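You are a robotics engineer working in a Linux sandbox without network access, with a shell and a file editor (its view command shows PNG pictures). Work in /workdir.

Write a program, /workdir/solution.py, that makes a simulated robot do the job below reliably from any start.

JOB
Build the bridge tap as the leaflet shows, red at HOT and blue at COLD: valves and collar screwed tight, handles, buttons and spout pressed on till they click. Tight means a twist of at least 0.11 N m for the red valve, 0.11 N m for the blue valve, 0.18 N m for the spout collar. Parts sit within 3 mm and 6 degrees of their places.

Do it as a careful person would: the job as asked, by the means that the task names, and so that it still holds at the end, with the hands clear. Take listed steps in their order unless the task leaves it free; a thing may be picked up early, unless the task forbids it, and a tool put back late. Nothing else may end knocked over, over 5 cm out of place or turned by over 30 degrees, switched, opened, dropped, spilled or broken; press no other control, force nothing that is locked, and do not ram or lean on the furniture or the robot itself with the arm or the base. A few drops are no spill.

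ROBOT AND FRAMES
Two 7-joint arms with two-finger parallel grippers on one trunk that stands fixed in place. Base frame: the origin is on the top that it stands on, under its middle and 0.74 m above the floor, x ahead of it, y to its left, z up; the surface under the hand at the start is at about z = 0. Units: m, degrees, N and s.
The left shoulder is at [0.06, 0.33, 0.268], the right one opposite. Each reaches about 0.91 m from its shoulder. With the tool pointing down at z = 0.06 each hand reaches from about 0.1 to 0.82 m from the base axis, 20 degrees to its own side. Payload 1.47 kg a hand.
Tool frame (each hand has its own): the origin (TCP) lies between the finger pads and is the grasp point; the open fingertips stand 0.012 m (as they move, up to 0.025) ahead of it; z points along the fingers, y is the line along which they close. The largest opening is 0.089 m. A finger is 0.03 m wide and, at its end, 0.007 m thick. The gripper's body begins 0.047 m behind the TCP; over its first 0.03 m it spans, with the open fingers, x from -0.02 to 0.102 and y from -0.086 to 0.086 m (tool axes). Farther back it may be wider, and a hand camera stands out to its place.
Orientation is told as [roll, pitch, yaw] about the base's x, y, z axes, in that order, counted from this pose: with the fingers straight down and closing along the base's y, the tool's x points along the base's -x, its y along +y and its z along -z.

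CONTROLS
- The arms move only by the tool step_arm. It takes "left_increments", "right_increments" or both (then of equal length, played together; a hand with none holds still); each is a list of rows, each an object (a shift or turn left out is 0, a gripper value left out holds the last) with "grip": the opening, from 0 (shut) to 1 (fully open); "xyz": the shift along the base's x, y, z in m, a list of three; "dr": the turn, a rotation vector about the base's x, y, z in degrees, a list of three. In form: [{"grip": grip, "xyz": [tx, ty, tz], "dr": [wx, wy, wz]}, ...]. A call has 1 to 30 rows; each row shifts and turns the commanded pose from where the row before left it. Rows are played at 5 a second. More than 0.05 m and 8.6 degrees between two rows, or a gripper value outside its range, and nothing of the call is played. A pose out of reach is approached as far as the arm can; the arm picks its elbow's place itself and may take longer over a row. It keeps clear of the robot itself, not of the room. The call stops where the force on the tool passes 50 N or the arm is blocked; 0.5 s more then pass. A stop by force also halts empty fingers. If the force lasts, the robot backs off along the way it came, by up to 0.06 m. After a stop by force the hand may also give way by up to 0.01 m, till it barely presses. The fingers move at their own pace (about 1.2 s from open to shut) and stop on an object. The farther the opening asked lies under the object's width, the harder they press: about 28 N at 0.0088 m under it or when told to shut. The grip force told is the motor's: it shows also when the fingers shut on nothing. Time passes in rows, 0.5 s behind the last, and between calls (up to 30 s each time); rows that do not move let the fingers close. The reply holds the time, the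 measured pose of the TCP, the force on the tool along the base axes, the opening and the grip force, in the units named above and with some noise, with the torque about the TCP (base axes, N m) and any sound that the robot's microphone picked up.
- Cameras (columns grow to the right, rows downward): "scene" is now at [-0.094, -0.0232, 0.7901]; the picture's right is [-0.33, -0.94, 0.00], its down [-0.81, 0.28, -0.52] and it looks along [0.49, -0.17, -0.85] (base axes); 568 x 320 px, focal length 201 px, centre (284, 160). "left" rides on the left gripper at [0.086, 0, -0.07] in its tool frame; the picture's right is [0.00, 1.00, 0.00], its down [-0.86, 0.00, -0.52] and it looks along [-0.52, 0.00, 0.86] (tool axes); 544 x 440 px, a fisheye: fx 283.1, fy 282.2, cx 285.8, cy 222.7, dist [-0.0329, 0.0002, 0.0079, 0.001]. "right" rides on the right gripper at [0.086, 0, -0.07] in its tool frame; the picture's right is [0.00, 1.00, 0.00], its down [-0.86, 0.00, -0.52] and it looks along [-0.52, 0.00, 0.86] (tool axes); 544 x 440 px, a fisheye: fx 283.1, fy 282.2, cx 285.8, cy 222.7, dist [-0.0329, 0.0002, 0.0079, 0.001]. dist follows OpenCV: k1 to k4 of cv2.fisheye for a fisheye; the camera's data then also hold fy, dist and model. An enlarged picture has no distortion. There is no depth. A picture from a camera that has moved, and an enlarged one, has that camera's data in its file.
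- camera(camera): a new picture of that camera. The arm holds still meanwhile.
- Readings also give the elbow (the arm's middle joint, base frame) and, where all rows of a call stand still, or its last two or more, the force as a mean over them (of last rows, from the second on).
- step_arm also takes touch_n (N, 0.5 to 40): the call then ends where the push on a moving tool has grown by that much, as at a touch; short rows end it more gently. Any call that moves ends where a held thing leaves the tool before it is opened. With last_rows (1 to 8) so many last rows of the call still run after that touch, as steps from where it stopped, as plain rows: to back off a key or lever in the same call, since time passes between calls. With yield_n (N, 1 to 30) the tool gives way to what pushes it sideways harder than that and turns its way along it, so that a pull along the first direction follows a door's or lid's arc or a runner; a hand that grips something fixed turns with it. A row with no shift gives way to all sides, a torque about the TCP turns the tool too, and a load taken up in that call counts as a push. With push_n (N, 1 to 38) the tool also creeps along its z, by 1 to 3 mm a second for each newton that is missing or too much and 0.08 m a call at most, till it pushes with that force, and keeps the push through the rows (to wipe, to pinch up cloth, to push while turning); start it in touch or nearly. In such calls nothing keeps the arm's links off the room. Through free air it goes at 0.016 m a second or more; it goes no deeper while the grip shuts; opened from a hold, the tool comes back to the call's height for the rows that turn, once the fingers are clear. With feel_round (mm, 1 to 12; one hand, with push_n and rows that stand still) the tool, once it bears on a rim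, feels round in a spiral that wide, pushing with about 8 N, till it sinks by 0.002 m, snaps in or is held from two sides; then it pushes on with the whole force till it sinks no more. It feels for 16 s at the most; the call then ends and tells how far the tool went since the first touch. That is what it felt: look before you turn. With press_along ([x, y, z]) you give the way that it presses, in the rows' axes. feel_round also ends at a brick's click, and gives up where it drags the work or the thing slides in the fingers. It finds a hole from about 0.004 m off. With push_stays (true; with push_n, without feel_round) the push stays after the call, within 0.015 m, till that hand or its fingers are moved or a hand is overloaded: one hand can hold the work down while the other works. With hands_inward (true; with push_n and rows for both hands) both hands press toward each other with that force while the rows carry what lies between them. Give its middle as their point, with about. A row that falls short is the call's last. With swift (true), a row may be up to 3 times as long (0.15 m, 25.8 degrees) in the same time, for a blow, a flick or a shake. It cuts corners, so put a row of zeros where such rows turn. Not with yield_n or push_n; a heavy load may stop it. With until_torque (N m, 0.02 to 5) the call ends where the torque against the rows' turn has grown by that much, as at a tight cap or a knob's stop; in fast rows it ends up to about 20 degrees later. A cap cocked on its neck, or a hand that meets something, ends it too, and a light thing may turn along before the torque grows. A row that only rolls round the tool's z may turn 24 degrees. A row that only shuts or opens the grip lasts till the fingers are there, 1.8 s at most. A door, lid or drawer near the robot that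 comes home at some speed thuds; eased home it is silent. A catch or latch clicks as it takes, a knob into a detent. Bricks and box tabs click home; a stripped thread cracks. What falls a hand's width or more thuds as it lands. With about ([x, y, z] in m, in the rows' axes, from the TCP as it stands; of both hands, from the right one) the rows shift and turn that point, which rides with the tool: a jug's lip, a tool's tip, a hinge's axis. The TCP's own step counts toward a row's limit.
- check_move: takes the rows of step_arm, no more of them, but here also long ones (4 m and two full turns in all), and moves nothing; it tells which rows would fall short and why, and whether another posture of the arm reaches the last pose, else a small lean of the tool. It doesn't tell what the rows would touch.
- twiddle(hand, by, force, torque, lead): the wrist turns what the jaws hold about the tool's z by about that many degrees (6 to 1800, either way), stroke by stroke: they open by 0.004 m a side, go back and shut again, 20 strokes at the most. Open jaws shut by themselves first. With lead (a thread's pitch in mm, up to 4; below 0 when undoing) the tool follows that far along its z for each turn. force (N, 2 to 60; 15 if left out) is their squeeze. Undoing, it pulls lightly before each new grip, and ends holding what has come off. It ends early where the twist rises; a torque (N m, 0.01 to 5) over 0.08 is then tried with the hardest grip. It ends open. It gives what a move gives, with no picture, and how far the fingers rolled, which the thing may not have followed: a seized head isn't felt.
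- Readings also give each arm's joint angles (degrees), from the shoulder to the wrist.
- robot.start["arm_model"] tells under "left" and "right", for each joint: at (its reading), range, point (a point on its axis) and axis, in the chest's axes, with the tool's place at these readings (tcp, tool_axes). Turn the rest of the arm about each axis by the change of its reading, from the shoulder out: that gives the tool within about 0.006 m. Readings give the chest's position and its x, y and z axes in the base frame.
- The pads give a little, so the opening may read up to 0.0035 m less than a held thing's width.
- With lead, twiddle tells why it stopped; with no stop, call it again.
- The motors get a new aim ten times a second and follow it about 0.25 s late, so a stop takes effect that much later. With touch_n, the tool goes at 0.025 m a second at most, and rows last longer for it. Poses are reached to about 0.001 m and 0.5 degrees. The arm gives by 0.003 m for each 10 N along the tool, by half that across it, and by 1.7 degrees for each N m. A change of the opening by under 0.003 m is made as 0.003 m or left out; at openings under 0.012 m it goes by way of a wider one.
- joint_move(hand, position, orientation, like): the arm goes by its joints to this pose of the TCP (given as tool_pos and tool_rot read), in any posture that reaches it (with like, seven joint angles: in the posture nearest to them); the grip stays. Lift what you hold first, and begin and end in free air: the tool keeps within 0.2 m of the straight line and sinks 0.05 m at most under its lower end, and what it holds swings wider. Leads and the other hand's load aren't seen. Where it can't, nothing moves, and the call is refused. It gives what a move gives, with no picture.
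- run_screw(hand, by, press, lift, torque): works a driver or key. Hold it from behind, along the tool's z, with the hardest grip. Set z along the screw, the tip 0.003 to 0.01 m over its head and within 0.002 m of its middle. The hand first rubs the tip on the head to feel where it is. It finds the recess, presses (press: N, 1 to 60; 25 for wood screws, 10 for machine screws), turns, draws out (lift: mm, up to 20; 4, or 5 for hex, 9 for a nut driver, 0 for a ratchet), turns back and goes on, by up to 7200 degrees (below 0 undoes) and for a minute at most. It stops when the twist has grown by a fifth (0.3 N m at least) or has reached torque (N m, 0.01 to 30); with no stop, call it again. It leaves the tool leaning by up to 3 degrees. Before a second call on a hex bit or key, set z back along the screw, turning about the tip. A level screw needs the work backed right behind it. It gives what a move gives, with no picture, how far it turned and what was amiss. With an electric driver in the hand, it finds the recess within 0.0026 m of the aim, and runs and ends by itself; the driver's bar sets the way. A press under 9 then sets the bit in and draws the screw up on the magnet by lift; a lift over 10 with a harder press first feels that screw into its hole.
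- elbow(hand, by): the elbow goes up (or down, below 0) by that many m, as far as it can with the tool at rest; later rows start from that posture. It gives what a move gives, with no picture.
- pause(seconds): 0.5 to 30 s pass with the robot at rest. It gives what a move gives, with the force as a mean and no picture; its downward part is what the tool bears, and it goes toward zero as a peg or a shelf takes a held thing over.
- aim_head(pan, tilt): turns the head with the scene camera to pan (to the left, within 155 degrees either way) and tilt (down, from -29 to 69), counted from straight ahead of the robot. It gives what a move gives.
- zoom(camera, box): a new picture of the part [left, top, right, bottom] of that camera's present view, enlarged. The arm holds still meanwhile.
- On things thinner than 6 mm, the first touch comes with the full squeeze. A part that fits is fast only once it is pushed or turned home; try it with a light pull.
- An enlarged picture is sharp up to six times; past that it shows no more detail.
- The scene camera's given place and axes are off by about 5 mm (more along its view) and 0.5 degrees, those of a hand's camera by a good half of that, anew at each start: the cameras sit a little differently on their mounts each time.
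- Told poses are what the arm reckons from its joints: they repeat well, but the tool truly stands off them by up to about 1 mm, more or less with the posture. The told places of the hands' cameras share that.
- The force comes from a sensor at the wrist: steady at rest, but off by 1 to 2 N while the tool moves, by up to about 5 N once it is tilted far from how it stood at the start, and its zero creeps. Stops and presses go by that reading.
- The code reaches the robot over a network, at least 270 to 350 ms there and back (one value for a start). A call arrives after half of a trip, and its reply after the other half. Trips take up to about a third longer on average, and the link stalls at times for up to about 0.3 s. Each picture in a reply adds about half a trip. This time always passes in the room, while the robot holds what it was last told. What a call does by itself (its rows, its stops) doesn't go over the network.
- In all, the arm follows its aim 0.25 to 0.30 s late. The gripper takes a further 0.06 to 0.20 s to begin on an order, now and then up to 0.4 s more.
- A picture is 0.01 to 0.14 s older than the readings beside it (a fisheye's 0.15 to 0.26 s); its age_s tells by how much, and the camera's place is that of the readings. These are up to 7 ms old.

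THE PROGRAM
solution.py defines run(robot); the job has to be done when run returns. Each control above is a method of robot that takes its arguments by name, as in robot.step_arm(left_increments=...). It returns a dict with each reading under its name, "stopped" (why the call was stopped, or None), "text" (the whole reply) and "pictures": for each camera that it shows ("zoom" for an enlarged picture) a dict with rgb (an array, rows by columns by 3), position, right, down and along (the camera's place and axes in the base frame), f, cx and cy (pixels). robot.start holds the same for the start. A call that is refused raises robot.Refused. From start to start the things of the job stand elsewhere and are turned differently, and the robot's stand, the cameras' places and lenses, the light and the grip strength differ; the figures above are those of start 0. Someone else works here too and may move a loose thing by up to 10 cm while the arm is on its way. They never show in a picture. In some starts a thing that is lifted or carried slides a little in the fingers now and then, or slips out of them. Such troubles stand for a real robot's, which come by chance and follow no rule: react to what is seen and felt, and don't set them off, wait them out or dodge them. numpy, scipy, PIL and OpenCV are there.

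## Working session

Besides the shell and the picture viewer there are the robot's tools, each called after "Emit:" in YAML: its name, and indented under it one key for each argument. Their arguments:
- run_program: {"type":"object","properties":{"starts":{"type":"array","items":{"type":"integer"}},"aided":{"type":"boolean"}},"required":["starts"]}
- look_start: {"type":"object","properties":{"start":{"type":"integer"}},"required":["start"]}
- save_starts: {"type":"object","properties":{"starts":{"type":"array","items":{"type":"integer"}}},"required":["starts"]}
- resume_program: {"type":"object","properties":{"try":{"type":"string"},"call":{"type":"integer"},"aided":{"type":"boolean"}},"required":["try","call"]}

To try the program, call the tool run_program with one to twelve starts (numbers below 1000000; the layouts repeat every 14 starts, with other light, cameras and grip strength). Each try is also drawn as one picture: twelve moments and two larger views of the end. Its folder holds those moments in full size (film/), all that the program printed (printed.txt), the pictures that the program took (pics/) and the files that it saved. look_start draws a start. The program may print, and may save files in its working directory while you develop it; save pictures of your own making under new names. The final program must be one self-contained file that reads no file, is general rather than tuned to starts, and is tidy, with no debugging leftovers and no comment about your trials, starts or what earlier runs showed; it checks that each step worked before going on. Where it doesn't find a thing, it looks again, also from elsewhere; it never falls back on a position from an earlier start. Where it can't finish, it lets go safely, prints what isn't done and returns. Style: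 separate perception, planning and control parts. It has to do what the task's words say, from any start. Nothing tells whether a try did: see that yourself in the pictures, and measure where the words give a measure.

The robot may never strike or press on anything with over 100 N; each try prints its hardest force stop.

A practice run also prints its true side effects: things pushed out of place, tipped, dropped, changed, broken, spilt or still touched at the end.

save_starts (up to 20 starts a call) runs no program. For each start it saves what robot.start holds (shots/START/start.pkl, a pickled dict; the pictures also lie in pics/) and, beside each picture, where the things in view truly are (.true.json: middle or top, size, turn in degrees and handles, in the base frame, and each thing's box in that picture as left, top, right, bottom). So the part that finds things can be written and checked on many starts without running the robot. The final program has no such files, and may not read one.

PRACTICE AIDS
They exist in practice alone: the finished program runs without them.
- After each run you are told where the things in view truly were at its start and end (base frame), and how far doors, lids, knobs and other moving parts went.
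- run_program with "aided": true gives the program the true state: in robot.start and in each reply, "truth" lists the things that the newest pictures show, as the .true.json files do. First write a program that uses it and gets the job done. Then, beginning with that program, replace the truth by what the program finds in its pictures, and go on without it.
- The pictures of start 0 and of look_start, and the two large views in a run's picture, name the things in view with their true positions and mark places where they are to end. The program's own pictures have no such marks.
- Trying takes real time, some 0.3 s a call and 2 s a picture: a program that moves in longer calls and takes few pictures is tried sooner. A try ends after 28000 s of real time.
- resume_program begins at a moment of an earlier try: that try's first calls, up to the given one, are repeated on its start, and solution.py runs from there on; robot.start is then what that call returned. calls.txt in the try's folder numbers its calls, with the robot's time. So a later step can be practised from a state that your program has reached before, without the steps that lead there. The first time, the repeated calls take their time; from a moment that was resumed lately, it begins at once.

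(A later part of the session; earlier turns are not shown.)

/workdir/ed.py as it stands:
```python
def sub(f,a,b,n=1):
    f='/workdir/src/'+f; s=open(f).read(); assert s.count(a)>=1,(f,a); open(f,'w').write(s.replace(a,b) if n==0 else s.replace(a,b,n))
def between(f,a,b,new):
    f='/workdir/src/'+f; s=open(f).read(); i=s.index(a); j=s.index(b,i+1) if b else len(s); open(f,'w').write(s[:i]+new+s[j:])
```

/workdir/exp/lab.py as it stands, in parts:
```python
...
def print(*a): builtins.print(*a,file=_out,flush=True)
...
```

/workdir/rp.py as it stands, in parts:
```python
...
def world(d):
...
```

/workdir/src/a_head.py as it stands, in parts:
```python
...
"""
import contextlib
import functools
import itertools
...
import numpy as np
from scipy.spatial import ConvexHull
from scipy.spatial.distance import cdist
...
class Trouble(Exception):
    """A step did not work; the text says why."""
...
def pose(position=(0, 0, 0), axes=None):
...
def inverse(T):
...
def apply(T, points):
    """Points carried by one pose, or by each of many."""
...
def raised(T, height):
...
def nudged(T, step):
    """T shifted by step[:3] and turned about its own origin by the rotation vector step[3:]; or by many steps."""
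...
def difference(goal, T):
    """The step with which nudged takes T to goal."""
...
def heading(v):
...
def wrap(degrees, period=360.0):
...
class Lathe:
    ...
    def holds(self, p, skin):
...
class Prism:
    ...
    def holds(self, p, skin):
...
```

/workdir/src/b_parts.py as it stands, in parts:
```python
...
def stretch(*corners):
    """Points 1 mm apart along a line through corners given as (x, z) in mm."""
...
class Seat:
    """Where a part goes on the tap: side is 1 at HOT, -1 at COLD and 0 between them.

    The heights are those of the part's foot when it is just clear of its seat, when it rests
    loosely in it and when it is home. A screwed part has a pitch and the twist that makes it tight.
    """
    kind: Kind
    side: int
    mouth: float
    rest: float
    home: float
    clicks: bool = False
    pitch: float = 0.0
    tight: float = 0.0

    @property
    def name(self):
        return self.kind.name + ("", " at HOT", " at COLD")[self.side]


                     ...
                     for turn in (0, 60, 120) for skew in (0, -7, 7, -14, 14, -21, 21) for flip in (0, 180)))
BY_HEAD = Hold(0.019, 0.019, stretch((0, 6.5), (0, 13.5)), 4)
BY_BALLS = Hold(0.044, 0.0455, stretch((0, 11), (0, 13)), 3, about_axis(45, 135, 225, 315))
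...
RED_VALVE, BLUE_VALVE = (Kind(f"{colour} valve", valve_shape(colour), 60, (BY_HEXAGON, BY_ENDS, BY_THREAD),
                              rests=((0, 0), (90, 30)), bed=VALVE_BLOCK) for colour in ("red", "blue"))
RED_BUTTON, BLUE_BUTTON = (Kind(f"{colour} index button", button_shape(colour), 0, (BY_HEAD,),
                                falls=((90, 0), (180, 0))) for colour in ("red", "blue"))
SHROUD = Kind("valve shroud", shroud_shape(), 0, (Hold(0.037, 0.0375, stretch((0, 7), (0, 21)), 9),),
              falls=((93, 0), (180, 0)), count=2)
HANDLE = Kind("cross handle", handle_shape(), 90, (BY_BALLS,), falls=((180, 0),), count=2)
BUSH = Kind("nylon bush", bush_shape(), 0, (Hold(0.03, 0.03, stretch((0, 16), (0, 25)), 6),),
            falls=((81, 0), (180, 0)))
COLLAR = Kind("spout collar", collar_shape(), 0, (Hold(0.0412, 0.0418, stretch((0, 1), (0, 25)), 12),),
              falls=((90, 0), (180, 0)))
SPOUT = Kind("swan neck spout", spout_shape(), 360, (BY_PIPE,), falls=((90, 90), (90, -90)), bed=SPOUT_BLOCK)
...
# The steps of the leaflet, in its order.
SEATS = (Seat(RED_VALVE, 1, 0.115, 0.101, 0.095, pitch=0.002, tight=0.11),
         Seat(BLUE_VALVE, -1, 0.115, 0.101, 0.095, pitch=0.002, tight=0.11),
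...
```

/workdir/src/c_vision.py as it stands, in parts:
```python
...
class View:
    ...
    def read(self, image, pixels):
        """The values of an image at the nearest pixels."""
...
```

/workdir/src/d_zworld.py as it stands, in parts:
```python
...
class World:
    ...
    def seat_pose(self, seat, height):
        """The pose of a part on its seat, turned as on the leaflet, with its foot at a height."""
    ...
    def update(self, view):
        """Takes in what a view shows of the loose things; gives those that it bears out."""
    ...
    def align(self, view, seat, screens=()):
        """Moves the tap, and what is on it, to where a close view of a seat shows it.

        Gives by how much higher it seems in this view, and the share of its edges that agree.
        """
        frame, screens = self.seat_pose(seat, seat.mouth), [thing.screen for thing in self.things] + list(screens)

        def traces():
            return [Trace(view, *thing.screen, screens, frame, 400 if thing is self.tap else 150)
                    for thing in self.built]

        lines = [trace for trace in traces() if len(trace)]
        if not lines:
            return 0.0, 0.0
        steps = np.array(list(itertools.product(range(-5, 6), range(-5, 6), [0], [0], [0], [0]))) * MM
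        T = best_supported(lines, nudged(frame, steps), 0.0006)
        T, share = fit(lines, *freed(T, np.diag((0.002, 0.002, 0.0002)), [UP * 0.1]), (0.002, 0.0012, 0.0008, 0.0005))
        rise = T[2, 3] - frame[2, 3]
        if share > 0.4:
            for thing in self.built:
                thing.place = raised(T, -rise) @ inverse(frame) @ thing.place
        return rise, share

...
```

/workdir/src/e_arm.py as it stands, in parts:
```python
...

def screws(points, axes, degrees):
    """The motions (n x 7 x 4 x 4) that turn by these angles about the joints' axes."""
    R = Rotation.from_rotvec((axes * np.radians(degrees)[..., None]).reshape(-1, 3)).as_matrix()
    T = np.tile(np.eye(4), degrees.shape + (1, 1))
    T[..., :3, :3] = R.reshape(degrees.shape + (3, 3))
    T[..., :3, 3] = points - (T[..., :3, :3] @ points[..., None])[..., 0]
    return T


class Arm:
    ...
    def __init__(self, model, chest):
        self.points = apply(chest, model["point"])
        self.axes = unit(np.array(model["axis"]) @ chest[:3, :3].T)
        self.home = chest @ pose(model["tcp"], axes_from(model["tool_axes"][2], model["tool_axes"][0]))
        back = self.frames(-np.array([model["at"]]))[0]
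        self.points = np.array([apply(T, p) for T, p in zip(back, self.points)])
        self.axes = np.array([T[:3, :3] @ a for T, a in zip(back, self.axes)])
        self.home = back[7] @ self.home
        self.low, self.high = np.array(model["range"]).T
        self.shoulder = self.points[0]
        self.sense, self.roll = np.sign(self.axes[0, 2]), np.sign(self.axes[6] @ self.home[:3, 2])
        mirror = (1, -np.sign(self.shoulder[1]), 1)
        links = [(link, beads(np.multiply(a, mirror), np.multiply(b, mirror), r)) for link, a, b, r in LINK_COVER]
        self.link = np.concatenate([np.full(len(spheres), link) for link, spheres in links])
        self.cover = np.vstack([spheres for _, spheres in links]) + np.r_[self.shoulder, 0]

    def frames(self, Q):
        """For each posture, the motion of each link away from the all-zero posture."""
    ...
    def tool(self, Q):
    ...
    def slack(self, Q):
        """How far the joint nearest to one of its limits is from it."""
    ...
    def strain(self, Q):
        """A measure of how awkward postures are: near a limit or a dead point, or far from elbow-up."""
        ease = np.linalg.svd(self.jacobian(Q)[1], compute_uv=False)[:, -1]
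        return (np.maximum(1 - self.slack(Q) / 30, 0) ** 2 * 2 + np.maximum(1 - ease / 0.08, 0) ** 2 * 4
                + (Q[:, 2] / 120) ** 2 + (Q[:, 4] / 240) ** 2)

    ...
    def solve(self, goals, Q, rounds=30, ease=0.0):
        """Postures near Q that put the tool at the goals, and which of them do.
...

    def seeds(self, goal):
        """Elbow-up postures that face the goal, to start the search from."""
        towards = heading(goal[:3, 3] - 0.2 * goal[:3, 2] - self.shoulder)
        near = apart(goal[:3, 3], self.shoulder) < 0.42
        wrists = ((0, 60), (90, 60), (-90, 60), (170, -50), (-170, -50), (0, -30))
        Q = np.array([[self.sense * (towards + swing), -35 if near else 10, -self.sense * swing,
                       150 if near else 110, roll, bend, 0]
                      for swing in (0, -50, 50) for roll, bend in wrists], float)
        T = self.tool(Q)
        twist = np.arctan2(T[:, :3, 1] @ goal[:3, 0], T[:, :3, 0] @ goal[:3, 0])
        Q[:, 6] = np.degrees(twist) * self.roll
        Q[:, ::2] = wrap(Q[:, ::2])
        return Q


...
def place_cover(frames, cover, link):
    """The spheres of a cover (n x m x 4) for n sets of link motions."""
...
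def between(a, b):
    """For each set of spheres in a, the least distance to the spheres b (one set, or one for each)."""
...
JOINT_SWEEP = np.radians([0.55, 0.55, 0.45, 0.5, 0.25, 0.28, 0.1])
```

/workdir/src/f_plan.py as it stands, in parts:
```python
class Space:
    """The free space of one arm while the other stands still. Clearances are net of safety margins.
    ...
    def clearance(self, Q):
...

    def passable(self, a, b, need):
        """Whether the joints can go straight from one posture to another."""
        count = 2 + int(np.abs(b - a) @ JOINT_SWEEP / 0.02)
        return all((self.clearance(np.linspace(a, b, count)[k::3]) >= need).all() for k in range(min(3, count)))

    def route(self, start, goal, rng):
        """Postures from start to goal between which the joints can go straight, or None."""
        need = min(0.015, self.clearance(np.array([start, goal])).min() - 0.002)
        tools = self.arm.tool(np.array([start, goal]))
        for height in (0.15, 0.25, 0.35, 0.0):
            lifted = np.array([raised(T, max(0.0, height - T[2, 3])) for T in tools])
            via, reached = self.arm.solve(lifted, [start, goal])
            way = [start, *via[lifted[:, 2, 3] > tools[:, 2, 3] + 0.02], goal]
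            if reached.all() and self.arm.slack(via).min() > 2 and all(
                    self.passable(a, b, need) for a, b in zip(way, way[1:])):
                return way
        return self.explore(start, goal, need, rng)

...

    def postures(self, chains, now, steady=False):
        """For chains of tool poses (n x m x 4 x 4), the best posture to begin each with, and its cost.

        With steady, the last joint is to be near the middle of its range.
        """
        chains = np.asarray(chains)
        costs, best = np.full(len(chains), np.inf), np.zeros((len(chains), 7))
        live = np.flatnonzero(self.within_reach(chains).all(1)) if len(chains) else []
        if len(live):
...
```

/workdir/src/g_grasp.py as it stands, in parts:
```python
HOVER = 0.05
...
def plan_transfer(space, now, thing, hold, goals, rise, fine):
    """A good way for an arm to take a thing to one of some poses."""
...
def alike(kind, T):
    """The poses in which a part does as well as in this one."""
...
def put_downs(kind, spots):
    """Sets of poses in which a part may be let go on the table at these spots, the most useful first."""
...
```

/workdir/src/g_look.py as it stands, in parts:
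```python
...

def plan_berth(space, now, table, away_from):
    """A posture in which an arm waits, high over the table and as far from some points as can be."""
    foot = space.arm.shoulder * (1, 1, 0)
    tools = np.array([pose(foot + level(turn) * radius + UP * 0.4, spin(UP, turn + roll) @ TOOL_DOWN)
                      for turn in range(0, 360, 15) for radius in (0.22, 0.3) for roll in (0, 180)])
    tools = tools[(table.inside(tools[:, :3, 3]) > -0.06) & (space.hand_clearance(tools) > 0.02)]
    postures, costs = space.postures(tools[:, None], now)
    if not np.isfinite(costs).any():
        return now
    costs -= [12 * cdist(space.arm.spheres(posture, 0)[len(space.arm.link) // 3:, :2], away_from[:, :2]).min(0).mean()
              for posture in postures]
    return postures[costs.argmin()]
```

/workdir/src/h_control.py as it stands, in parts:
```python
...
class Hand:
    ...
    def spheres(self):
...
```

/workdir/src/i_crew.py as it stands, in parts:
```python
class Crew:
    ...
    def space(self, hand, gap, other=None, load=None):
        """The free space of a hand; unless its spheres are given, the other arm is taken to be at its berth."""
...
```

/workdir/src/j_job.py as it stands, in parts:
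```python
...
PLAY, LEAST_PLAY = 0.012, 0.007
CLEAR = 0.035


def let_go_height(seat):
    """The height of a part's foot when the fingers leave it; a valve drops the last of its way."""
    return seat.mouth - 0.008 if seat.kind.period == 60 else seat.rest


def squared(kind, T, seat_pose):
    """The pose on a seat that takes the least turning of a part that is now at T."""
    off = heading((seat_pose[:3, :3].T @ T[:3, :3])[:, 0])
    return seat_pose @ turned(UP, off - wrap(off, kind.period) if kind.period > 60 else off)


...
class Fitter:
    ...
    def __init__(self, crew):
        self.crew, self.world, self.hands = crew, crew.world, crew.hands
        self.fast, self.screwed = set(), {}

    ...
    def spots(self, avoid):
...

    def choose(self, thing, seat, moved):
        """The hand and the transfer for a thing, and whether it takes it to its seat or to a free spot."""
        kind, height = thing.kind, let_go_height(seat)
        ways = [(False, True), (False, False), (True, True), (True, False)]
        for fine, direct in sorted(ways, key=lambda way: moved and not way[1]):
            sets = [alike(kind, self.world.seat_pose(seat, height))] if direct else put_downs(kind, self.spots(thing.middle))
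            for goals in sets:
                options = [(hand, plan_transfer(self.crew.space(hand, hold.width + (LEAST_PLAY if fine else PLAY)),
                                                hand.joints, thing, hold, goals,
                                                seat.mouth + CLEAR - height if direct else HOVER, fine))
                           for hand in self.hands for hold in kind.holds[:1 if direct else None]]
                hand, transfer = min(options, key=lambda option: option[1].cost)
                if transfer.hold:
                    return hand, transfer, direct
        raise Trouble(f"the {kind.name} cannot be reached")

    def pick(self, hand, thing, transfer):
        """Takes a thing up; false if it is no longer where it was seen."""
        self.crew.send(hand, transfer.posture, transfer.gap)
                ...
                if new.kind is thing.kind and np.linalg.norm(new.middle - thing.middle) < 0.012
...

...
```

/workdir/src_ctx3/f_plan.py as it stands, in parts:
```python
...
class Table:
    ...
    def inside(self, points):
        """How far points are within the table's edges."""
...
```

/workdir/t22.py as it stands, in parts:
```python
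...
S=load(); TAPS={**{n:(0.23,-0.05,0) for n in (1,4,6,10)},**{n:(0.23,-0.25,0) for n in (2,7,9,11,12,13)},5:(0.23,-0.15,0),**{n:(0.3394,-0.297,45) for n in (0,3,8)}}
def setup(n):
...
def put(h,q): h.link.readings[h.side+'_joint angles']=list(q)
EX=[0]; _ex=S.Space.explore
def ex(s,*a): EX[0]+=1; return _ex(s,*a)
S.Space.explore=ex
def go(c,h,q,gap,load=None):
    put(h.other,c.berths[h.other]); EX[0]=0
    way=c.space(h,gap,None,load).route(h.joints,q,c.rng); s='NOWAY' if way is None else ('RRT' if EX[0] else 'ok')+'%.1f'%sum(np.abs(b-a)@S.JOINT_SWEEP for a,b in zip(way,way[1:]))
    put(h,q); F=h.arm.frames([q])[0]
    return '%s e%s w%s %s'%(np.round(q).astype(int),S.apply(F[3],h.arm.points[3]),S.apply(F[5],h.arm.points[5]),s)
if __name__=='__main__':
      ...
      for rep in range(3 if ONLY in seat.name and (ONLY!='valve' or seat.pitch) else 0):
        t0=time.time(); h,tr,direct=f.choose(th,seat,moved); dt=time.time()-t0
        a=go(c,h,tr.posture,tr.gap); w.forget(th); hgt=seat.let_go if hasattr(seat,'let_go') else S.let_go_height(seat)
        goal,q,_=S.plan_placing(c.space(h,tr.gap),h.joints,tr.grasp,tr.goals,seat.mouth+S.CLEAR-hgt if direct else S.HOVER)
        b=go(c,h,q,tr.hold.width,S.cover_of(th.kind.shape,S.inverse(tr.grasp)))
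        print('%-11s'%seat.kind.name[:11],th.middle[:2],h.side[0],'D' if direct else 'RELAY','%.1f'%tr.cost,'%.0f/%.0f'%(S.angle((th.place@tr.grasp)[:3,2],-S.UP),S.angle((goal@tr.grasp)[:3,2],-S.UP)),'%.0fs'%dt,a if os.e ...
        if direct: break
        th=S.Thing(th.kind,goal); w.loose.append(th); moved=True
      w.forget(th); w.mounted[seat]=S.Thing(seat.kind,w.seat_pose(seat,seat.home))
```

```bash
cd /workdir && rm -rf src_ctx5 && cp -r src src_ctx5 && cat > e1.py <<'E'
from ed import *
# ---- world
sub('d_zworld.py','''            for thing in self.built:
                thing.place = raised(T, -rise) @ inverse(frame) @ thing.place
''','''            pivot = pose(frame[:3, 3])
            motion = nudged(pivot, difference(raised(T, -rise), frame)) @ inverse(pivot)
            for thing in self.built:
                thing.place = motion @ thing.place
''')
# ---- arm
sub('a_head.py','from scipy.spatial import ConvexHull','from scipy.sparse.csgraph import dijkstra\nfrom scipy.spatial import ConvexHull')
sub('a_head.py','import contextlib\n','import collections\nimport contextlib\n')
sub('e_arm.py','''        self.shoulder = self.points[0]
''','''        self.low[1] = max(self.low[1], -MOST_LEAN_BACK)
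        self.shoulder = self.points[0]
''')
sub('e_arm.py','''def screws(points''','''MOST_LEAN_BACK = 68


def screws(points''')
sub('e_arm.py','(Q[:, 2] / 120) ** 2','(Q[:, 2] / 80) ** 2')
sub('e_arm.py','''    def seeds(self, goal):''','''    def drawn_in(self, bearings):
        """Postures with the arm folded in an upright plane and the tool pointing down, high over the table."""
        return np.array([(wrap(self.sense * bearing), -38, 0, 122, 0, 94, 0) for bearing in bearings], float)

    def bearing(self, posture):
        """The compass angle of the wrist from the shoulder."""
        return heading(apply(self.frames([posture])[0, 5], self.points[5]) - self.shoulder)

    def seeds(self, goal):''')
between('f_plan.py','    def route(self','    def postures(self','''    def stepping_stones(self, start, goal):
        """Postures that are likely to help on a way: both ends lifted, and the arm drawn in between them."""
        ends, stones = np.array([start, goal]), []
        for height in (0.15, 0.25, 0.35, 0.45):
            lifted = np.array([raised(T, max(0.0, height - T[2, 3])) for T in self.arm.tool(ends)])
            postures, reached = self.arm.solve(lifted, ends)
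            stones += list(postures[reached])
        hubs = self.arm.drawn_in(np.linspace(self.arm.bearing(start), self.arm.bearing(goal), 5))
        hubs[:, 6] = np.linspace(start[6], goal[6], 5)
        return np.vstack(stones + [hubs, hubs + (0, 25, 0, -25, 0, 0, 0), np.linspace(start, goal, 5)[1:-1]])

    def route(self, start, goal, rng):
        """Postures from start to goal between which the joints can go straight, or None.

        The way is the shortest through a net of postures, which is widened at random till it holds one.
        """
        need = min(0.015, self.clearance(np.array([start, goal])).min() - 0.002)
        nodes, new, tested = np.array([start, goal]), self.stepping_stones(start, goal), {}
        for spread in (12, 20, 30, 30, 40, 40):
            nodes = np.vstack([nodes, new[(self.arm.slack(new) > 3) & (self.clearance(new) >= need)]])
            way = self.shortest(nodes, need, tested)
            if way is not None:
                return way
            new = nodes[rng.integers(len(nodes), size=24)] + rng.normal(0, spread, (24, 7))
        return None

    def shortest(self, nodes, need, tested):
        """The shortest way from the first node to the second; tested keeps which links are passable."""
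        lengths = 0.05 + cdist(nodes * JOINT_SWEEP, nodes * JOINT_SWEEP, "cityblock") ** 1.0
        lengths += 2 * np.maximum(0.2 - self.arm.tool(nodes)[:, 2, 3], 0)
        for _ in range(150):
            for (a, b), free in tested.items():
                lengths[a, b] = lengths[b, a] = lengths[a, b] if free else np.inf
            onward, way = dijkstra(lengths, indices=1, return_predecessors=True)[1], [0]
            if onward[0] < 0:
                break
            while way[-1] != 1:
                way.append(onward[way[-1]])
            for link in (tuple(sorted(pair)) for pair in zip(way, way[1:])):
                if link not in tested:
                    tested[link] = self.passable(*nodes[list(link)], need)
                if not tested[link]:
                    break
            else:
                return nodes[way]
        return None

''')
between('g_look.py','def plan_berth','','''def plan_berth(space, now, table, away_from):
    """A posture in which an arm waits, high over the table and as far from some points as can be."""
    postures = space.arm.drawn_in(range(-165, 170, 5))
    tools = space.arm.tool(postures)[:, :3, 3]
    costs = 3 * np.maximum(-0.1 - table.inside(tools), 0) - cdist(tools, away_from).mean(1)
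    turns = np.linspace(space.arm.drawn_in([space.arm.bearing(now)]), postures, 12)
    costs[space.clearance(turns.reshape(-1, 7)).reshape(12, -1).min(0) < 0.01] += 1
    return postures[(costs + 0.0006 * np.abs(postures[:, 0])).argmin()]


''')
E
python3 e1.py; sed -n 1,200p ds.py | head -60; cat t10.py
```

```text
"""survey dataset helpers"""
from dev import *; import json
def truth(n):
    T={}
    for f in glob.glob(f'/workdir/shots/{n%14}/pics/*.true.json'):
        for t in json.load(open(f))['things']:
            T[(t['name'],tuple(t.get('centre',t.get('top'))))]=t
    return list(T.values())
def logof(n,run='021'): return pickle.load(open(f'/workdir/runs/{run}_start{n}/log.pkl','rb'))
def view(S,e,mount=None):
    mount=e['mount'] if mount is None else mount
    return S.View(e,e['tool']@mount,e['body'],[(S.fingers_shape(e['gap'] if e['gap']>0.001 else -0.0014),e['tool'])])
def kinds(S): return {k.name:k for k in vars(S).values() if isinstance(k,S.Kind)}
def true_things(S,n):
    K=kinds(S); out=[]; seen=[]
    for t in truth(n):
        k=K[t['name']]; c=np.array(t['centre']); R=S.spin(S.UP,t['yaw'])
        if k in (S.RED_VALVE,S.BLUE_VALVE):
            R=R@S.spin((1,0,0),t['tilt']); T=S.pose(c-R[:,2]*0.033,R)
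        elif k is S.SPOUT:
            R=S.spin(S.UP,t['yaw']-90); T=S.pose(np.array([c[0],c[1],0.010])-R[:,0]*0.053,R@S.spin((0,1,0),2))
        else:
            if k is S.SPOUT_BLOCK: R=S.spin(S.UP,t['yaw']-90)
            if k is S.LEAFLET: R=S.spin(S.UP,t['yaw']+90)
            T=S.pose([c[0],c[1],0],R)
        out.append(S.Thing(k,T))
    return out
def stations(S,n):
    D=logof(n); M=pickle.load(open('/workdir/mounts.pkl','rb')); table=S.Table(D['table'][0],*(2*D['table'][1])); V=[]
    for st in range(4):
        E=[e for e in D['log'] if e['tag']=='tile%d'%st]
        v=S.stitched([view(S,e,M[n,e['hand']]) for e in E]); px=v.project(table.cells(0.02)); v.ground=v.commonest_tone(px[v.sees(px)]); V.append(v)
    return table,V
from ds import *; import time
S=load(*'abcdef'); 
def check(w,TT):
    out=[]
    for th in w.loose:
        d=[(np.linalg.norm(th.middle-t.middle),S.angle(th.place[:3,2],t.place[:3,2]),S.angle(th.place[:3,0],t.place[:3,0])) for t in TT if t.kind is th.kind]
        d=min(d) if d else None
        if d and not(d[0]<0.006 and d[1]<20 and (th.kind is not S.SPOUT or d[2]<8)): out.append('WRONG %s d=%.0f a=%.0f/%.0f t=%.2f'%(th.kind.name,d[0]*1000,d[1],d[2],th.trust))
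    return out+['MISS '+k.name for k in w.missing()]
for n in [int(a) for a in sys.argv[1:]]:
    table,V=stations(S,n); TT=true_things(S,n); t0=time.time(); w=S.World(table); w.find_fixtures(V[:2]); print(n,None if w.tap is None else (w.tap.place[:2,3].round(4),round(S.heading(w.tap.place[:3,0]),1),w.hot,(S.difference(w.leaflet.place,[t for t in TT if t.kind is S.LEAFLET][0].place)[[0,1,5]]*[1e3,1e3,57]).round(1)),'%.1fs'%(time.time()-t0))
    for k,v in enumerate(V):
        t0=time.time(); w.update(v)
        if k: print('   ',k,'%.1fs'%(time.time()-t0),check(w,TT),flush=True)
```

```bash
cd /workdir && cat > e2.py <<'E'
from ed import *
between('f_plan.py','    def passable(self','    def stepping_stones','''    def passable(self, a, b):
        """Whether the joints can go straight from one posture to another, and keep as clear as they are there."""
        way = np.linspace(a, b, 2 + int(np.abs(b - a) @ JOINT_SWEEP / 0.02))
        need = min(0.015, self.clearance(way[[0, -1]]).min() - 0.002)
        return all((self.clearance(way[k::3]) >= need).all() for k in range(1, min(4, len(way))))

''')
between('f_plan.py','        need = min(0.015, self.clearance(np.array([start, goal]))','    def postures(self','''        nodes, new, tested = np.array([start, goal]), self.stepping_stones(start, goal), {}
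        need = np.clip(self.clearance(nodes).min(), 0, 0.015)
        for spread in (12, 20, 30, 30, 40, 40):
            nodes = np.vstack([nodes, new[(self.arm.slack(new) > 3) & (self.clearance(new) >= need)]])
            way = self.shortest(nodes, tested)
            if way is not None:
                return way
            new = nodes[rng.integers(len(nodes), size=24)] + rng.normal(0, spread, (24, 7))
        return None

    def shortest(self, nodes, tested):
        """The shortest way from the first node to the second, low links counting for more.

        tested keeps, for pairs of nodes, whether the link between them is passable.
        """
        low = 30 * np.maximum(0.16 - self.arm.tool(nodes)[:, 2, 3], 0)
        lengths = 0.1 + cdist(nodes * JOINT_SWEEP, nodes * JOINT_SWEEP, "cityblock") * (1 + np.maximum.outer(low, low))
        for _ in range(150):
            for a, b in (link for link, free in tested.items() if not free):
                lengths[a, b] = lengths[b, a] = np.inf
            onward, way = dijkstra(lengths, indices=1, return_predecessors=True)[1], [0]
            if onward[0] < 0:
                break
            while way[-1] != 1:
                way.append(onward[way[-1]])
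            for link in zip(way, way[1:]):
                if link not in tested:
                    tested[link] = self.passable(*nodes[list(link)])
                if not tested[link]:
                    break
            else:
                return nodes[way]
        return None

''')
sub('f_plan.py','''self.clearance(way[k::3]) >= need).all() for k in range(1, min(4, len(way))))''','''self.clearance(way[k::3]) >= need).all() for k in range(min(3, len(way))))''')

# ---- seats and holds
between('b_parts.py','''    The heights are those of the part's foot when it is just clear''','''    clicks: bool''','''    The heights are those of the part's foot when it is just clear of its seat, when the fingers take
    it no lower, when it rests loosely and when it is home. A screwed part has a pitch and the twist
    that makes it tight.
    """
    kind: Kind
    side: int
    mouth: float
    carried: float
    rest: float
    home: float
''')
between('b_parts.py','SEATS = (','','''SEATS = (Seat(RED_VALVE, 1, 0.115, 0.106, 0.101, 0.095, pitch=0.002, tight=0.11),
         Seat(BLUE_VALVE, -1, 0.115, 0.106, 0.101, 0.095, pitch=0.002, tight=0.11),
         Seat(SHROUD, 1, 0.161, 0.116, 0.115, 0.115),
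         Seat(SHROUD, -1, 0.161, 0.116, 0.115, 0.115),
         Seat(HANDLE, 1, 0.161, 0.151, 0.151, 0.1498, clicks=True),
         Seat(HANDLE, -1, 0.161, 0.151, 0.151, 0.1498, clicks=True),
         Seat(RED_BUTTON, 1, 0.172, 0.1685, 0.1682, 0.167, clicks=True),
         Seat(BLUE_BUTTON, -1, 0.172, 0.1685, 0.1682, 0.167, clicks=True),
         Seat(BUSH, 0, 0.1296, 0.119, 0.114, 0.114),
         Seat(COLLAR, 0, 0.139, 0.1245, 0.1245, 0.12, pitch=0.0015, tight=0.18),
         Seat(SPOUT, 0, 0.1453, 0.1165, 0.1165, 0.1155, clicks=True))


''')
sub('b_parts.py','stretch((0, 6.5), (0, 13.5)), 4)','stretch((0, 8), (0, 14)), 4)')
E
python3 e2.py
python3 - <<'E'
import re
from ed import *
between('j_job.py','def let_go_height','def squared','')
between('j_job.py','    def choose(self','    def pick(self','''    def choose(self, thing, seat):
        """The hand and the transfer for a thing, and whether it takes it to its seat or to a free spot."""
        kind, best, least = thing.kind, None, np.inf
        for fine, direct in itertools.product((False, True), (True, False)):
            extra = 1.5 * fine + 2.2 * (not direct)
            if least < extra + 1.3 + min(self.setbacks[seat, hand, direct] for hand in self.hands):
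                continue
            sets = [alike(kind, self.world.seat_pose(seat, seat.carried - OVERSHOOT))]
            rise = seat.mouth + CLEAR - seat.carried if direct else HOVER
            for goals in sets if direct else put_downs(kind, self.spots(thing.middle)):
                found = False
                for hand, hold in itertools.product(self.hands, kind.holds[:1 if direct else None]):
                    space = self.crew.space(hand, hold.width + (LEAST_PLAY if fine else PLAY))
                    transfer = plan_transfer(space, hand.joints, thing, hold, goals, rise, fine)
                    cost, found = transfer.cost + extra + self.setbacks[seat, hand, direct], found or transfer.hold
                    if cost < least:
                        best, least = (hand, transfer, direct), cost
                if found:
                    break
        if best is None:
            raise Trouble(f"the {kind.name} cannot be reached")
        return best

''')
sub('j_job.py','CLEAR = 0.035\n','CLEAR = 0.035\nOVERSHOOT = 0.0015\n')
sub('j_job.py','self.fast, self.screwed = set(), {}','self.fast, self.screwed, self.setbacks = set(), {}, collections.Counter()')
E
python3 - <<'E'
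s=open('/workdir/t22.py').read()
s=s.replace('''EX=[0]; _ex=S.Space.explore
def ex(s,*a): EX[0]+=1; return _ex(s,*a)
S.Space.explore=ex''','''EX=[0]; _ex=S.Space.shortest
def ex(s,*a): EX[0]+=1; return _ex(s,*a)
S.Space.shortest=ex''').replace("('RRT' if EX[0] else 'ok')+'%.1f'","('R%d/'%EX[0] if EX[0]>1 else '')+'%d:'%len(way)+'%.1f'")
s=s.replace("f.choose(th,seat,moved)","f.choose(th,seat)").replace("hgt=seat.let_go if hasattr(seat,'let_go') else S.let_go_height(seat)","hgt=seat.carried").replace("moved=True","f.setbacks.update({(seat,x,False):3 for x in c.hands})")
s=s.replace("return '%s e%s w%s %s'%(np.round(q).astype(int),S.apply(F[3],h.arm.points[3]),S.apply(F[5],h.arm.points[5]),s)","return '%s %s'%(str(np.round(q).astype(int)).replace('  ',' ').replace('  ',' '),s)")
s=s.replace("a if os.environ.get('V') else a.split()[-1]","a")
open('/workdir/t22.py','w').write(s)
E
export OMP_NUM_THREADS=1 OPENBLAS_NUM_THREADS=1; (ONLY=valve timeout 550 python3 t22.py 0 1 2 3 4 5 6 > o1.txt 2>&1 &  ONLY=valve timeout 550 python3 t22.py 7 8 9 10 11 12 13 > o2.txt 2>&1; wait); cat o1.txt o2.txt | cut -c1-170
```

```text
-- 0 berths [array([ 10, -38,   0, 122,   0,  94,   0]), array([-90, -38,   0, 122,   0,  94,   0])]
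red valve   [ 0.17 -0.21] l RELAY 3.4 15/15 10s [ 70 20 4 122 14 26 -133] 4:1.9 -> [ 58 44 -6 83 3 38 -83] 5:1.6
red valve   [ 0.47 -0.24] r D 2.1 0/90 1s [ 13 6 0 136 0 37 -32] 4:1.9 -> [ 78 16 -3 141 -42 107 -16] 5:2.0
blue valve  [ 0.14 -0.07] r RELAY 1.0 15/15 3s [ 71 -10 -3 155 7 49 17] 4:1.4 -> [ 8 7 -2 137 25 39 69] 4:1.6
blue valve  [ 0.47 -0.24] r D 2.0 15/75 1s [ 10 14 0 124 3 57 9] 2:0.5 -> [ 32 19 -3 121 -45 103 151] 4:1.4
-- 1 berths [array([-95, -38,   0, 122,   0,  94,   0]), array([-95, -38,   0, 122,   0,  94,   0])]
red valve   [0.11 0.09] r RELAY 0.9 0/0 7s [ 83 7 0 138 0 36 -11] 4:2.6 -> [ 46 11 0 132 0 37 25] 5:1.3
red valve   [ 0.38 -0.  ] r D 1.9 15/75 1s [ 52 17 -2 120 -11 55 -33] 2:0.5 -> [ 30 30 7 104 45 106 -146] 4:1.5
blue valve  [0.12 0.19] r RELAY 0.9 15/15 8s [ 73 22 5 116 19 43 -103] 3:1.6 -> [ 44 10 -3 134 26 37 -101] 4:1.3
blue valve  [ 0.38 -0.  ] r D 2.2 0/90 1s [ 46 9 0 133 0 38 1] 2:0.4 -> [ -22 37 41 119 22 110 -147] 5:2.6
-- 2 berths [array([-130,  -38,    0,  122,    0,   94,    0]), array([-100,  -38,    0,  122,    0,   94,    0])]
red valve   [0.12 0.01] r RELAY 1.3 15/15 4s [ 78 2 -4 140 11 51 26] 4:2.6 -> [ 32 0 3 142 -17 47 -42] 4:1.2
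red valve   [ 0.37 -0.16] r D 1.8 0/90 1s [ 30 -5 0 150 0 34 -60] 2:0.3 -> [ 34 37 3 103 8 129 7] 4:1.8
blue valve  [0.18 0.08] r D 2.4 30/60 1s [ 56 12 5 130 35 53 -132] 5:1.8 -> [ 26 2 -10 135 -12 102 -10] 5:1.7
-- 3 berths [array([ 10, -38,   0, 122,   0,  94,   0]), array([-90, -38,   0, 122,   0,  94,   0])]
red valve   [ 0.22 -0.18] l RELAY 1.8 15/15 3s [ 74 17 0 128 -17 22 -140] 5:1.9 -> [ 46 49 4 73 13 53 107] 5:2.6
red valve   [ 0.48 -0.22] r D 2.2 15/75 1s [ 7 12 3 127 15 50 -136] 4:2.0 -> [ 15 23 -8 113 15 118 8] 4:1.2
blue valve  [ 0.14 -0.06] r RELAY 1.7 15/15 4s [ 71 -5 -4 151 9 48 23] 4:2.0 -> [ 13 15 -5 125 17 50 41] 4:1.5
blue valve  [ 0.48 -0.22] r D 1.8 0/90 1s [ 15 9 0 134 0 37 -30] 2:0.5 -> [ 26 40 -3 100 -38 123 -25] 4:1.6
-- 4 berths [array([-95, -38,   0, 122,   0,  94,   0]), array([-95, -38,   0, 122,   0,  94,   0])]
red valve   [0.12 0.17] r D 2.8 0/90 1s [ 83 18 0 121 0 42 135] 3:2.7 -> [ 78 38 25 107 -64 123 -24] R3/4:2.8
blue valve  [0.26 0.23] r D 2.1 15/75 1s [ 66 26 3 112 8 27 -26] NOWAY -> [ 43 28 -5 106 10 121 5] 5:1.3
-- 5 berths [array([-90, -38,   0, 122,   0,  94,   0]), array([-100,  -38,    0,  122,    0,   94,    0])]
red valve   [0.21 0.04] l D 1.0 0/0 3s [ 63 -14 0 155 0 39 13] 4:2.3 -> [ 66 -6 1 130 0 56 11] 3:0.6
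blue valve  [0.13 0.09] r D 2.5 15/75 1s [ 73 12 2 127 14 51 -140] 4:2.8 -> [ 29 19 0 120 -1 116 0] 5:1.7
-- 6 berths [array([-95, -38,   0, 122,   0,  94,   0]), array([-95, -38,   0, 122,   0,  94,   0])]
red valve   [0.08 0.14] l D 2.5 30/60 2s [ 67 -12 8 156 10 65 9] 4:2.4 -> [ 27 -9 -6 149 56 78 -141] 3:1.3
blue valve  [0.05 0.22] r D 2.9 15/75 3s [ 88 24 9 113 -27 42 94] R3/4:3.4 -> [ 39 28 0 106 9 121 7] NOWAY
-- 7 berths [array([-130,  -38,    0,  122,    0,   94,    0]), array([-100,  -38,    0,  122,    0,   94,    0])]
red valve   [ 0.13 -0.07] l D 2.6 0/90 2s [ 80 4 0 139 0 37 -3] 4:2.9 -> [ 45 15 -1 142 113 81 21] 4:1.8
blue valve  [ 0.15 -0.  ] l RELAY 0.9 0/0 2s [ 73 -7 2 154 1 33 64] 4:1.6 -> [ 79 10 7 133 -2 37 4] 2:0.6
blue valve  [ 0.09 -0.12] l D 2.1 15/75 1s [ 88 10 3 132 -24 41 -71] 3:0.7 -> [ 58 38 -1 94 90 67 -130] R2/3:2.8
-- 8 berths [array([ 10, -38,   0, 122,   0,  94,   0]), array([-90, -38,   0, 122,   0,  94,   0])]
red valve   [ 0.19 -0.21] l RELAY 1.3 15/15 6s [ 78 19 1 126 -15 22 34] 3:1.7 -> [ 67 24 -3 112 -17 50 121] 4:2.3
red valve   [ 0.33 -0.1 ] l D 1.9 0/90 1s [ 57 21 0 116 0 43 12] 2:0.5 -> [ 51 24 -2 129 122 75 24] 3:1.1
blue valve  [ 0.09 -0.15] r D 1.7 30/30 9s [ 70 -14 7 154 5 69 3] 4:2.3 -> [ 22 -17 -8 143 -34 67 -57] 4:1.3
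-- 9 berths [array([-125,  -38,    0,  122,    0,   94,    0]), array([-100,  -38,    0,  122,    0,   94,    0])]
red valve   [ 0.16 -0.07] l D 5.9 30/90 10s [ 87 15 4 126 -33 59 49] 3:3.0 -> [ 37 21 4 134 99 84 24] R2/3:2.2
blue valve  [0.22 0.  ] l RELAY 0.9 0/0 1s [ 52 -3 11 150 1 33 77] 4:1.5 -> [ 77 12 8 131 -3 38 -2] 4:1.4
blue valve  [ 0.09 -0.12] l D 2.1 15/75 1s [ 87 10 3 132 -24 41 -71] 4:0.7 -> [ 58 38 -1 94 90 67 -130] R2/4:3.2
-- 10 berths [array([-95, -38,   0, 122,   0,  94,   0]), array([-95, -38,   0, 122,   0,  94,   0])]
red valve   [0.14 0.14] r D 2.8 15/75 1s [ 83 9 -3 138 -12 19 27] 5:2.8 -> [ 39 6 -11 141 73 85 32] 4:2.2
blue valve  [0.28 0.29] r RELAY 0.8 0/0 5s [68 47 4 75 -4 59 24] 3:2.3 -> [ 54 25 0 110 0 44 33] 2:0.8
blue valve  [0.38 0.11] r D 1.8 0/90 1s [ 55 26 0 109 0 46 -35] 2:0.2 -> [ -6 14 1 144 48 105 17] 5:2.2
-- 11 berths [array([-125,  -38,    0,  122,    0,   94,    0]), array([-105,  -38,    0,  122,    0,   94,    0])]
red valve   [ 0.1  -0.07] l D 3.0 30/60 3s [ 88 21 5 116 -18 71 -22] NOWAY -> [ 49 10 -1 127 74 63 -132] NOWAY
blue valve  [ 0.12 -0.01] l RELAY 1.0 15/15 4s [ 79 4 -2 137 6 53 14] 4:1.3 -> [ 83 11 -2 130 22 44 64] 4:0.5
blue valve  [ 0.08 -0.12] l D 2.2 15/75 1s [ 89 10 3 132 -24 41 110] 2:0.4 -> [58 38 -1 94 90 67 50] 5:3.3
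-- 12 berths [array([-135,  -38,    0,  122,    0,   94,    0]), array([-105,  -38,    0,  122,    0,   94,    0])]
red valve   [ 0.24 -0.08] r RELAY 1.1 15/15 1s [ 56 -4 4 148 -10 49 -23] 4:2.5 -> [ 31 5 3 137 -10 51 -24] 2:0.4
red valve   [ 0.38 -0.14] r D 1.8 0/90 1s [ 29 -4 0 149 0 34 74] 2:0.5 -> [ 33 37 4 103 8 129 7] 4:1.8
blue valve  [0.14 0.05] r D 3.2 30/60 2s [ 77 21 1 114 0 75 0] 3:1.1 -> [ -37 -17 -19 155 26 93 -154] 3:2.7
-- 13 berths [array([-125,  -38,    0,  122,    0,   94,    0]), array([-100,  -38,    0,  122,    0,   94,    0])]
red valve   [ 0.12 -0.01] l D 2.4 30/60 0s [ 67 10 2 131 20 65 26] 4:2.8 -> [ 49 10 -1 127 74 63 -132] 3:1.0
blue valve  [0.13 0.06] l RELAY 1.3 15/15 3s [ 47 -16 20 161 29 43 48] 4:1.7 -> [ 46 16 9 123 7 54 29] 4:1.4
blue valve  [ 0.28 -0.04] l D 2.2 15/75 1s [ 56 15 6 123 -10 56 -21] 2:0.3 -> [ 58 38 0 94 90 67 -130] R2/5:1.9
```

```bash
cd /workdir && export OMP_NUM_THREADS=1 OPENBLAS_NUM_THREADS=1; cat > t24.py <<'E'
from t22 import *
def why(sp,q):
    sph=S.place_cover(sp.arm.frames([q]),sp.cover,sp.link); mv=sp.link>=2
    o=(sp.obstacles.clearance(sph[:,mv])-sp.margin[mv])[0]; k=o.argmin()
    return '%s tot %.3f obst %.3f link %d at %s other %.3f'%(np.round(q).astype(int),sp.clearance(q[None])[0],o[k],sp.link[mv][k],sph[0,mv][k],S.between(sph[:,mv&sp.bulky],sp.other)[0]-0.008)
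for n,hi,a,b in ((4,1,[78,38,25,107,-64,123,-24],[66,26,3,112,8,27,-26]),(6,1,[88,24,9,113,-27,42,94],[39,28,0,106,9,121,7]),(11,0,[88,21,5,116,-18,71,-22],[49,10,-1,127,74,63,-132])):
    c,f=setup(n); h=c.hands[hi]; sp=c.space(h,0.036); a=np.array(a,float); b=np.array(b,float)
    print(n); 
    for q in np.vstack([a,b,sp.stepping_stones(a,b)[:13]]): print('  ',why(sp,q),'%d%d'%(sp.passable(a,q),sp.passable(q,b)))
E
python3 t24.py | cut -c1-150
```

```text
4
   [ 78  38  25 107 -64 123 -24] tot 0.018 obst 0.025 link 4 at [0.03 0.06 0.37 0.04] other 0.018 10
   [ 66  26   3 112   8  27 -26] tot 0.030 obst 0.030 link 2 at [-0.01 -0.3   0.26  0.05] other 0.065 01
   [ 78  38  25 107 -64 123 -24] tot 0.018 obst 0.025 link 4 at [0.03 0.06 0.37 0.04] other 0.018 10
   [ 66  20   2 110   7  35 -25] tot 0.030 obst 0.030 link 2 at [-0.01 -0.3   0.26  0.05] other 0.057 01
   [ 77  30  26 108 -65 126 -31] tot 0.000 obst 0.017 link 4 at [0.03 0.04 0.42 0.04] other 0.000 10
   [ 67  13   2 101   6  50 -23] tot 0.028 obst 0.030 link 2 at [-0.01 -0.3   0.26  0.05] other 0.028 01
   [ 76  20  28 106 -68 130 -44] tot -0.007 obst 0.013 link 4 at [0.02 0.01 0.49 0.04] other -0.007 00
   [ 67  12   1  87   5  66 -21] tot 0.025 obst 0.030 link 2 at [-0.01 -0.3   0.26  0.05] other 0.025 00
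   [ 76  13  29 100 -75 133 -59] tot -0.050 obst 0.018 link 5 at [0.01 0.01 0.55 0.04] other -0.050 00
   [ 66  17   2  63   5  85 -20] tot 0.030 obst 0.030 link 2 at [-0.01 -0.3   0.26  0.05] other 0.048 00
   [ 99 -38   0 122   0  94 -24] tot -0.008 obst -0.008 link 7 at [-0.03  0.02  0.48  0.02] other 0.099 00
   [ 91 -38   0 122   0  94 -24] tot 0.030 obst 0.030 link 2 at [-0.01 -0.33  0.26  0.05] other 0.088 00
   [ 84 -38   0 122   0  94 -25] tot 0.030 obst 0.030 link 2 at [-0.01 -0.32  0.26  0.05] other 0.084 00
   [ 76 -38   0 122   0  94 -26] tot 0.030 obst 0.030 link 2 at [-0.01 -0.31  0.26  0.05] other 0.089 00
   [ 69 -38   0 122   0  94 -26] tot 0.030 obst 0.030 link 2 at [-0.01 -0.3   0.26  0.05] other 0.110 01
6
   [ 88  24   9 113 -27  42  94] tot 0.010 obst 0.018 link 4 at [0.03 0.02 0.43 0.04] other 0.010 10
   [ 39  28   0 106   9 121   7] tot 0.030 obst 0.030 link 2 at [ 0.01 -0.28  0.26  0.05] other 0.290 01
   [ 87  17  11 110 -23  51  89] tot -0.020 obst 0.021 link 4 at [0.03 0.   0.48 0.04] other -0.020 10
   [ 39  28   0 106   9 121   7] tot 0.030 obst 0.030 link 2 at [ 0.01 -0.28  0.26  0.05] other 0.290 01
   [ 85  11  14 101 -19  65  84] tot -0.057 obst 0.030 link 2 at [-0.01 -0.32  0.26  0.05] other -0.057 10
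   [ 39  22   0 103  10 130   9] tot 0.030 obst 0.030 link 2 at [ 0.01 -0.28  0.26  0.05] other 0.283 01
   [ 85  11  16  86 -17  80  80] tot -0.079 obst 0.030 link 2 at [-0.01 -0.32  0.26  0.05] other -0.079 10
   [ 38  17   0  94  12 144  12] tot 0.030 obst 0.030 link 2 at [ 0.01 -0.27  0.26  0.05] other 0.248 01
   [ 88  18  16  60 -19 100  77] tot -0.081 obst 0.015 link 6 at [-0.02  0.12  0.68  0.04] other -0.081 00
   [ 38  17  -1  78  17 160  18] tot 0.018 obst 0.030 link 2 at [ 0.01 -0.27  0.26  0.05] other 0.230 01
   [ 96 -38   0 122   0  94  94] tot 0.030 obst 0.030 link 7 at [-0.01 -0.06  0.48  0.02] other 0.124 01
   [ 82 -38   0 122   0  94  72] tot 0.030 obst 0.030 link 2 at [-0.01 -0.32  0.26  0.05] other 0.119 01
   [ 67 -38   0 122   0  94  50] tot 0.030 obst 0.030 link 2 at [-0.01 -0.3   0.26  0.05] other 0.149 01
   [ 53 -38   0 122   0  94  29] tot 0.030 obst 0.030 link 2 at [ 0.   -0.28  0.26  0.05] other 0.202 01
   [ 39 -38   0 122   0  94   7] tot 0.030 obst 0.030 link 2 at [ 0.02 -0.27  0.26  0.05] other 0.267 01
11
   [ 88  21   5 116 -18  71 -22] tot 0.014 obst 0.014 link 7 at [ 0.04 -0.06  0.12  0.01] other 0.014 10
   [  49   10   -1  127   74   63 -132] tot 0.030 obst 0.030 link 2 at [0.01 0.28 0.26 0.05] other 0.121 01
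   [ 88  14   6 112 -17  81 -25] tot -0.014 obst 0.026 link 7 at [ 0.09 -0.06  0.13  0.  ] other -0.014 10
   [  49   10   -1  127   74   63 -132] tot 0.030 obst 0.030 link 2 at [0.01 0.28 0.26 0.05] other 0.121 01
   [ 88   9   6 103 -16  96 -29] tot -0.039 obst 0.030 link 2 at [-0.01  0.33  0.26  0.05] other -0.039 10
   [  49    3   -2  125   70   66 -123] tot 0.030 obst 0.030 link 2 at [0.01 0.28 0.26 0.05] other 0.113 01
   [ 88   8   7  87 -16 111 -32] tot -0.084 obst 0.030 link 2 at [-0.01  0.33  0.26  0.05] other -0.084 00
   [  49   -4   -3  118   64   72 -109] tot 0.030 obst 0.030 link 2 at [0.01 0.28 0.26 0.05] other 0.089 01
   [ 90  15   8  61 -20 130 -37] tot -0.038 obst 0.028 link 6 at [ 0.01 -0.11  0.69  0.04] other -0.038 00
   [ 49  -6  -3 106  61  80 -97] tot 0.030 obst 0.030 link 2 at [0.01 0.28 0.26 0.05] other 0.066 01
   [ 92 -38   0 122   0  94 -22] tot 0.030 obst 0.030 link 2 at [-0.01  0.33  0.26  0.05] other 0.082 00
   [ 81 -38   0 122   0  94 -50] tot 0.030 obst 0.030 link 2 at [-0.01  0.32  0.26  0.05] other 0.097 01
   [ 70 -38   0 122   0  94 -77] tot 0.030 obst 0.030 link 2 at [-0.01  0.3   0.26  0.05] other 0.133 01
   [  59  -38    0  122    0   94 -104] tot 0.030 obst 0.030 link 2 at [-0.    0.29  0.26  0.05] other 0.185 01
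   [  48  -38    0  122    0   94 -132] tot 0.030 obst 0.030 link 2 at [0.01 0.28 0.26 0.05] other 0.226 01
```

```bash
cd /workdir && export OMP_NUM_THREADS=1 OPENBLAS_NUM_THREADS=1; cat > t25.py <<'E'
from t22 import *
c,f=setup(1); a=c.hands[1].arm
for j2,j4 in ((-38,122),(-25,122),(-20,110),(-15,115),(-15,100),(-10,110),(-20,125),(-20,90)):
  for j7 in (0,):
    q=np.array([0,j2,0,j4,0,180-j2-j4-2,j7],float); T=a.tool([q])[0]; s=a.spheres(q,0.03); hi=s[:,2]>0.35
    print(j2,j4,T[:3,3]-a.shoulder*(1,1,0),T[:3,2],T[:3,0],'back %.2f front %.2f top %.2f'%((s[hi,0]-s[hi,3]).min()-0.06,(s[:,0]+s[:,3]).max()-0.06,(s[:,2]+s[:,3]).max()))
E
python3 t25.py; python3 mont.py m.png 4 0.7 $(for n in 0 2 3 5 7 8 9 11 12 13 6 10; do ls shots/$n/pics/*scene.png; done)
```

```text
-38 122 [0.28 0.   0.4 ] [ 0.03 -0.   -1.  ] [1.   0.   0.03] back -0.19 front 0.39 top 0.69
-25 122 [0.36 0.   0.35] [ 0.03 -0.   -1.  ] [1.   0.   0.03] back -0.14 front 0.47 top 0.67
-20 110 [0.38 0.   0.39] [ 0.03 -0.   -1.  ] [1.   0.   0.03] back -0.12 front 0.49 top 0.69
-15 115 [0.41 0.   0.34] [ 0.03 -0.   -1.  ] [1.   0.   0.03] back -0.10 front 0.52 top 0.67
-15 100 [0.39 0.   0.43] [ 0.03 -0.   -1.  ] [1.   0.   0.03] back -0.10 front 0.50 top 0.72
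-10 110 [0.44 0.   0.34] [ 0.03 -0.   -1.  ] [1.   0.   0.03] back -0.08 front 0.55 top 0.67
-20 125 [0.38 0.   0.3 ] [ 0.03 -0.   -1.  ] [1.   0.   0.03] back -0.12 front 0.49 top 0.66
-20 90 [0.33 0.   0.51] [ 0.03 -0.   -1.  ] [1.   0.   0.03] back -0.12 front 0.44 top 0.80
```

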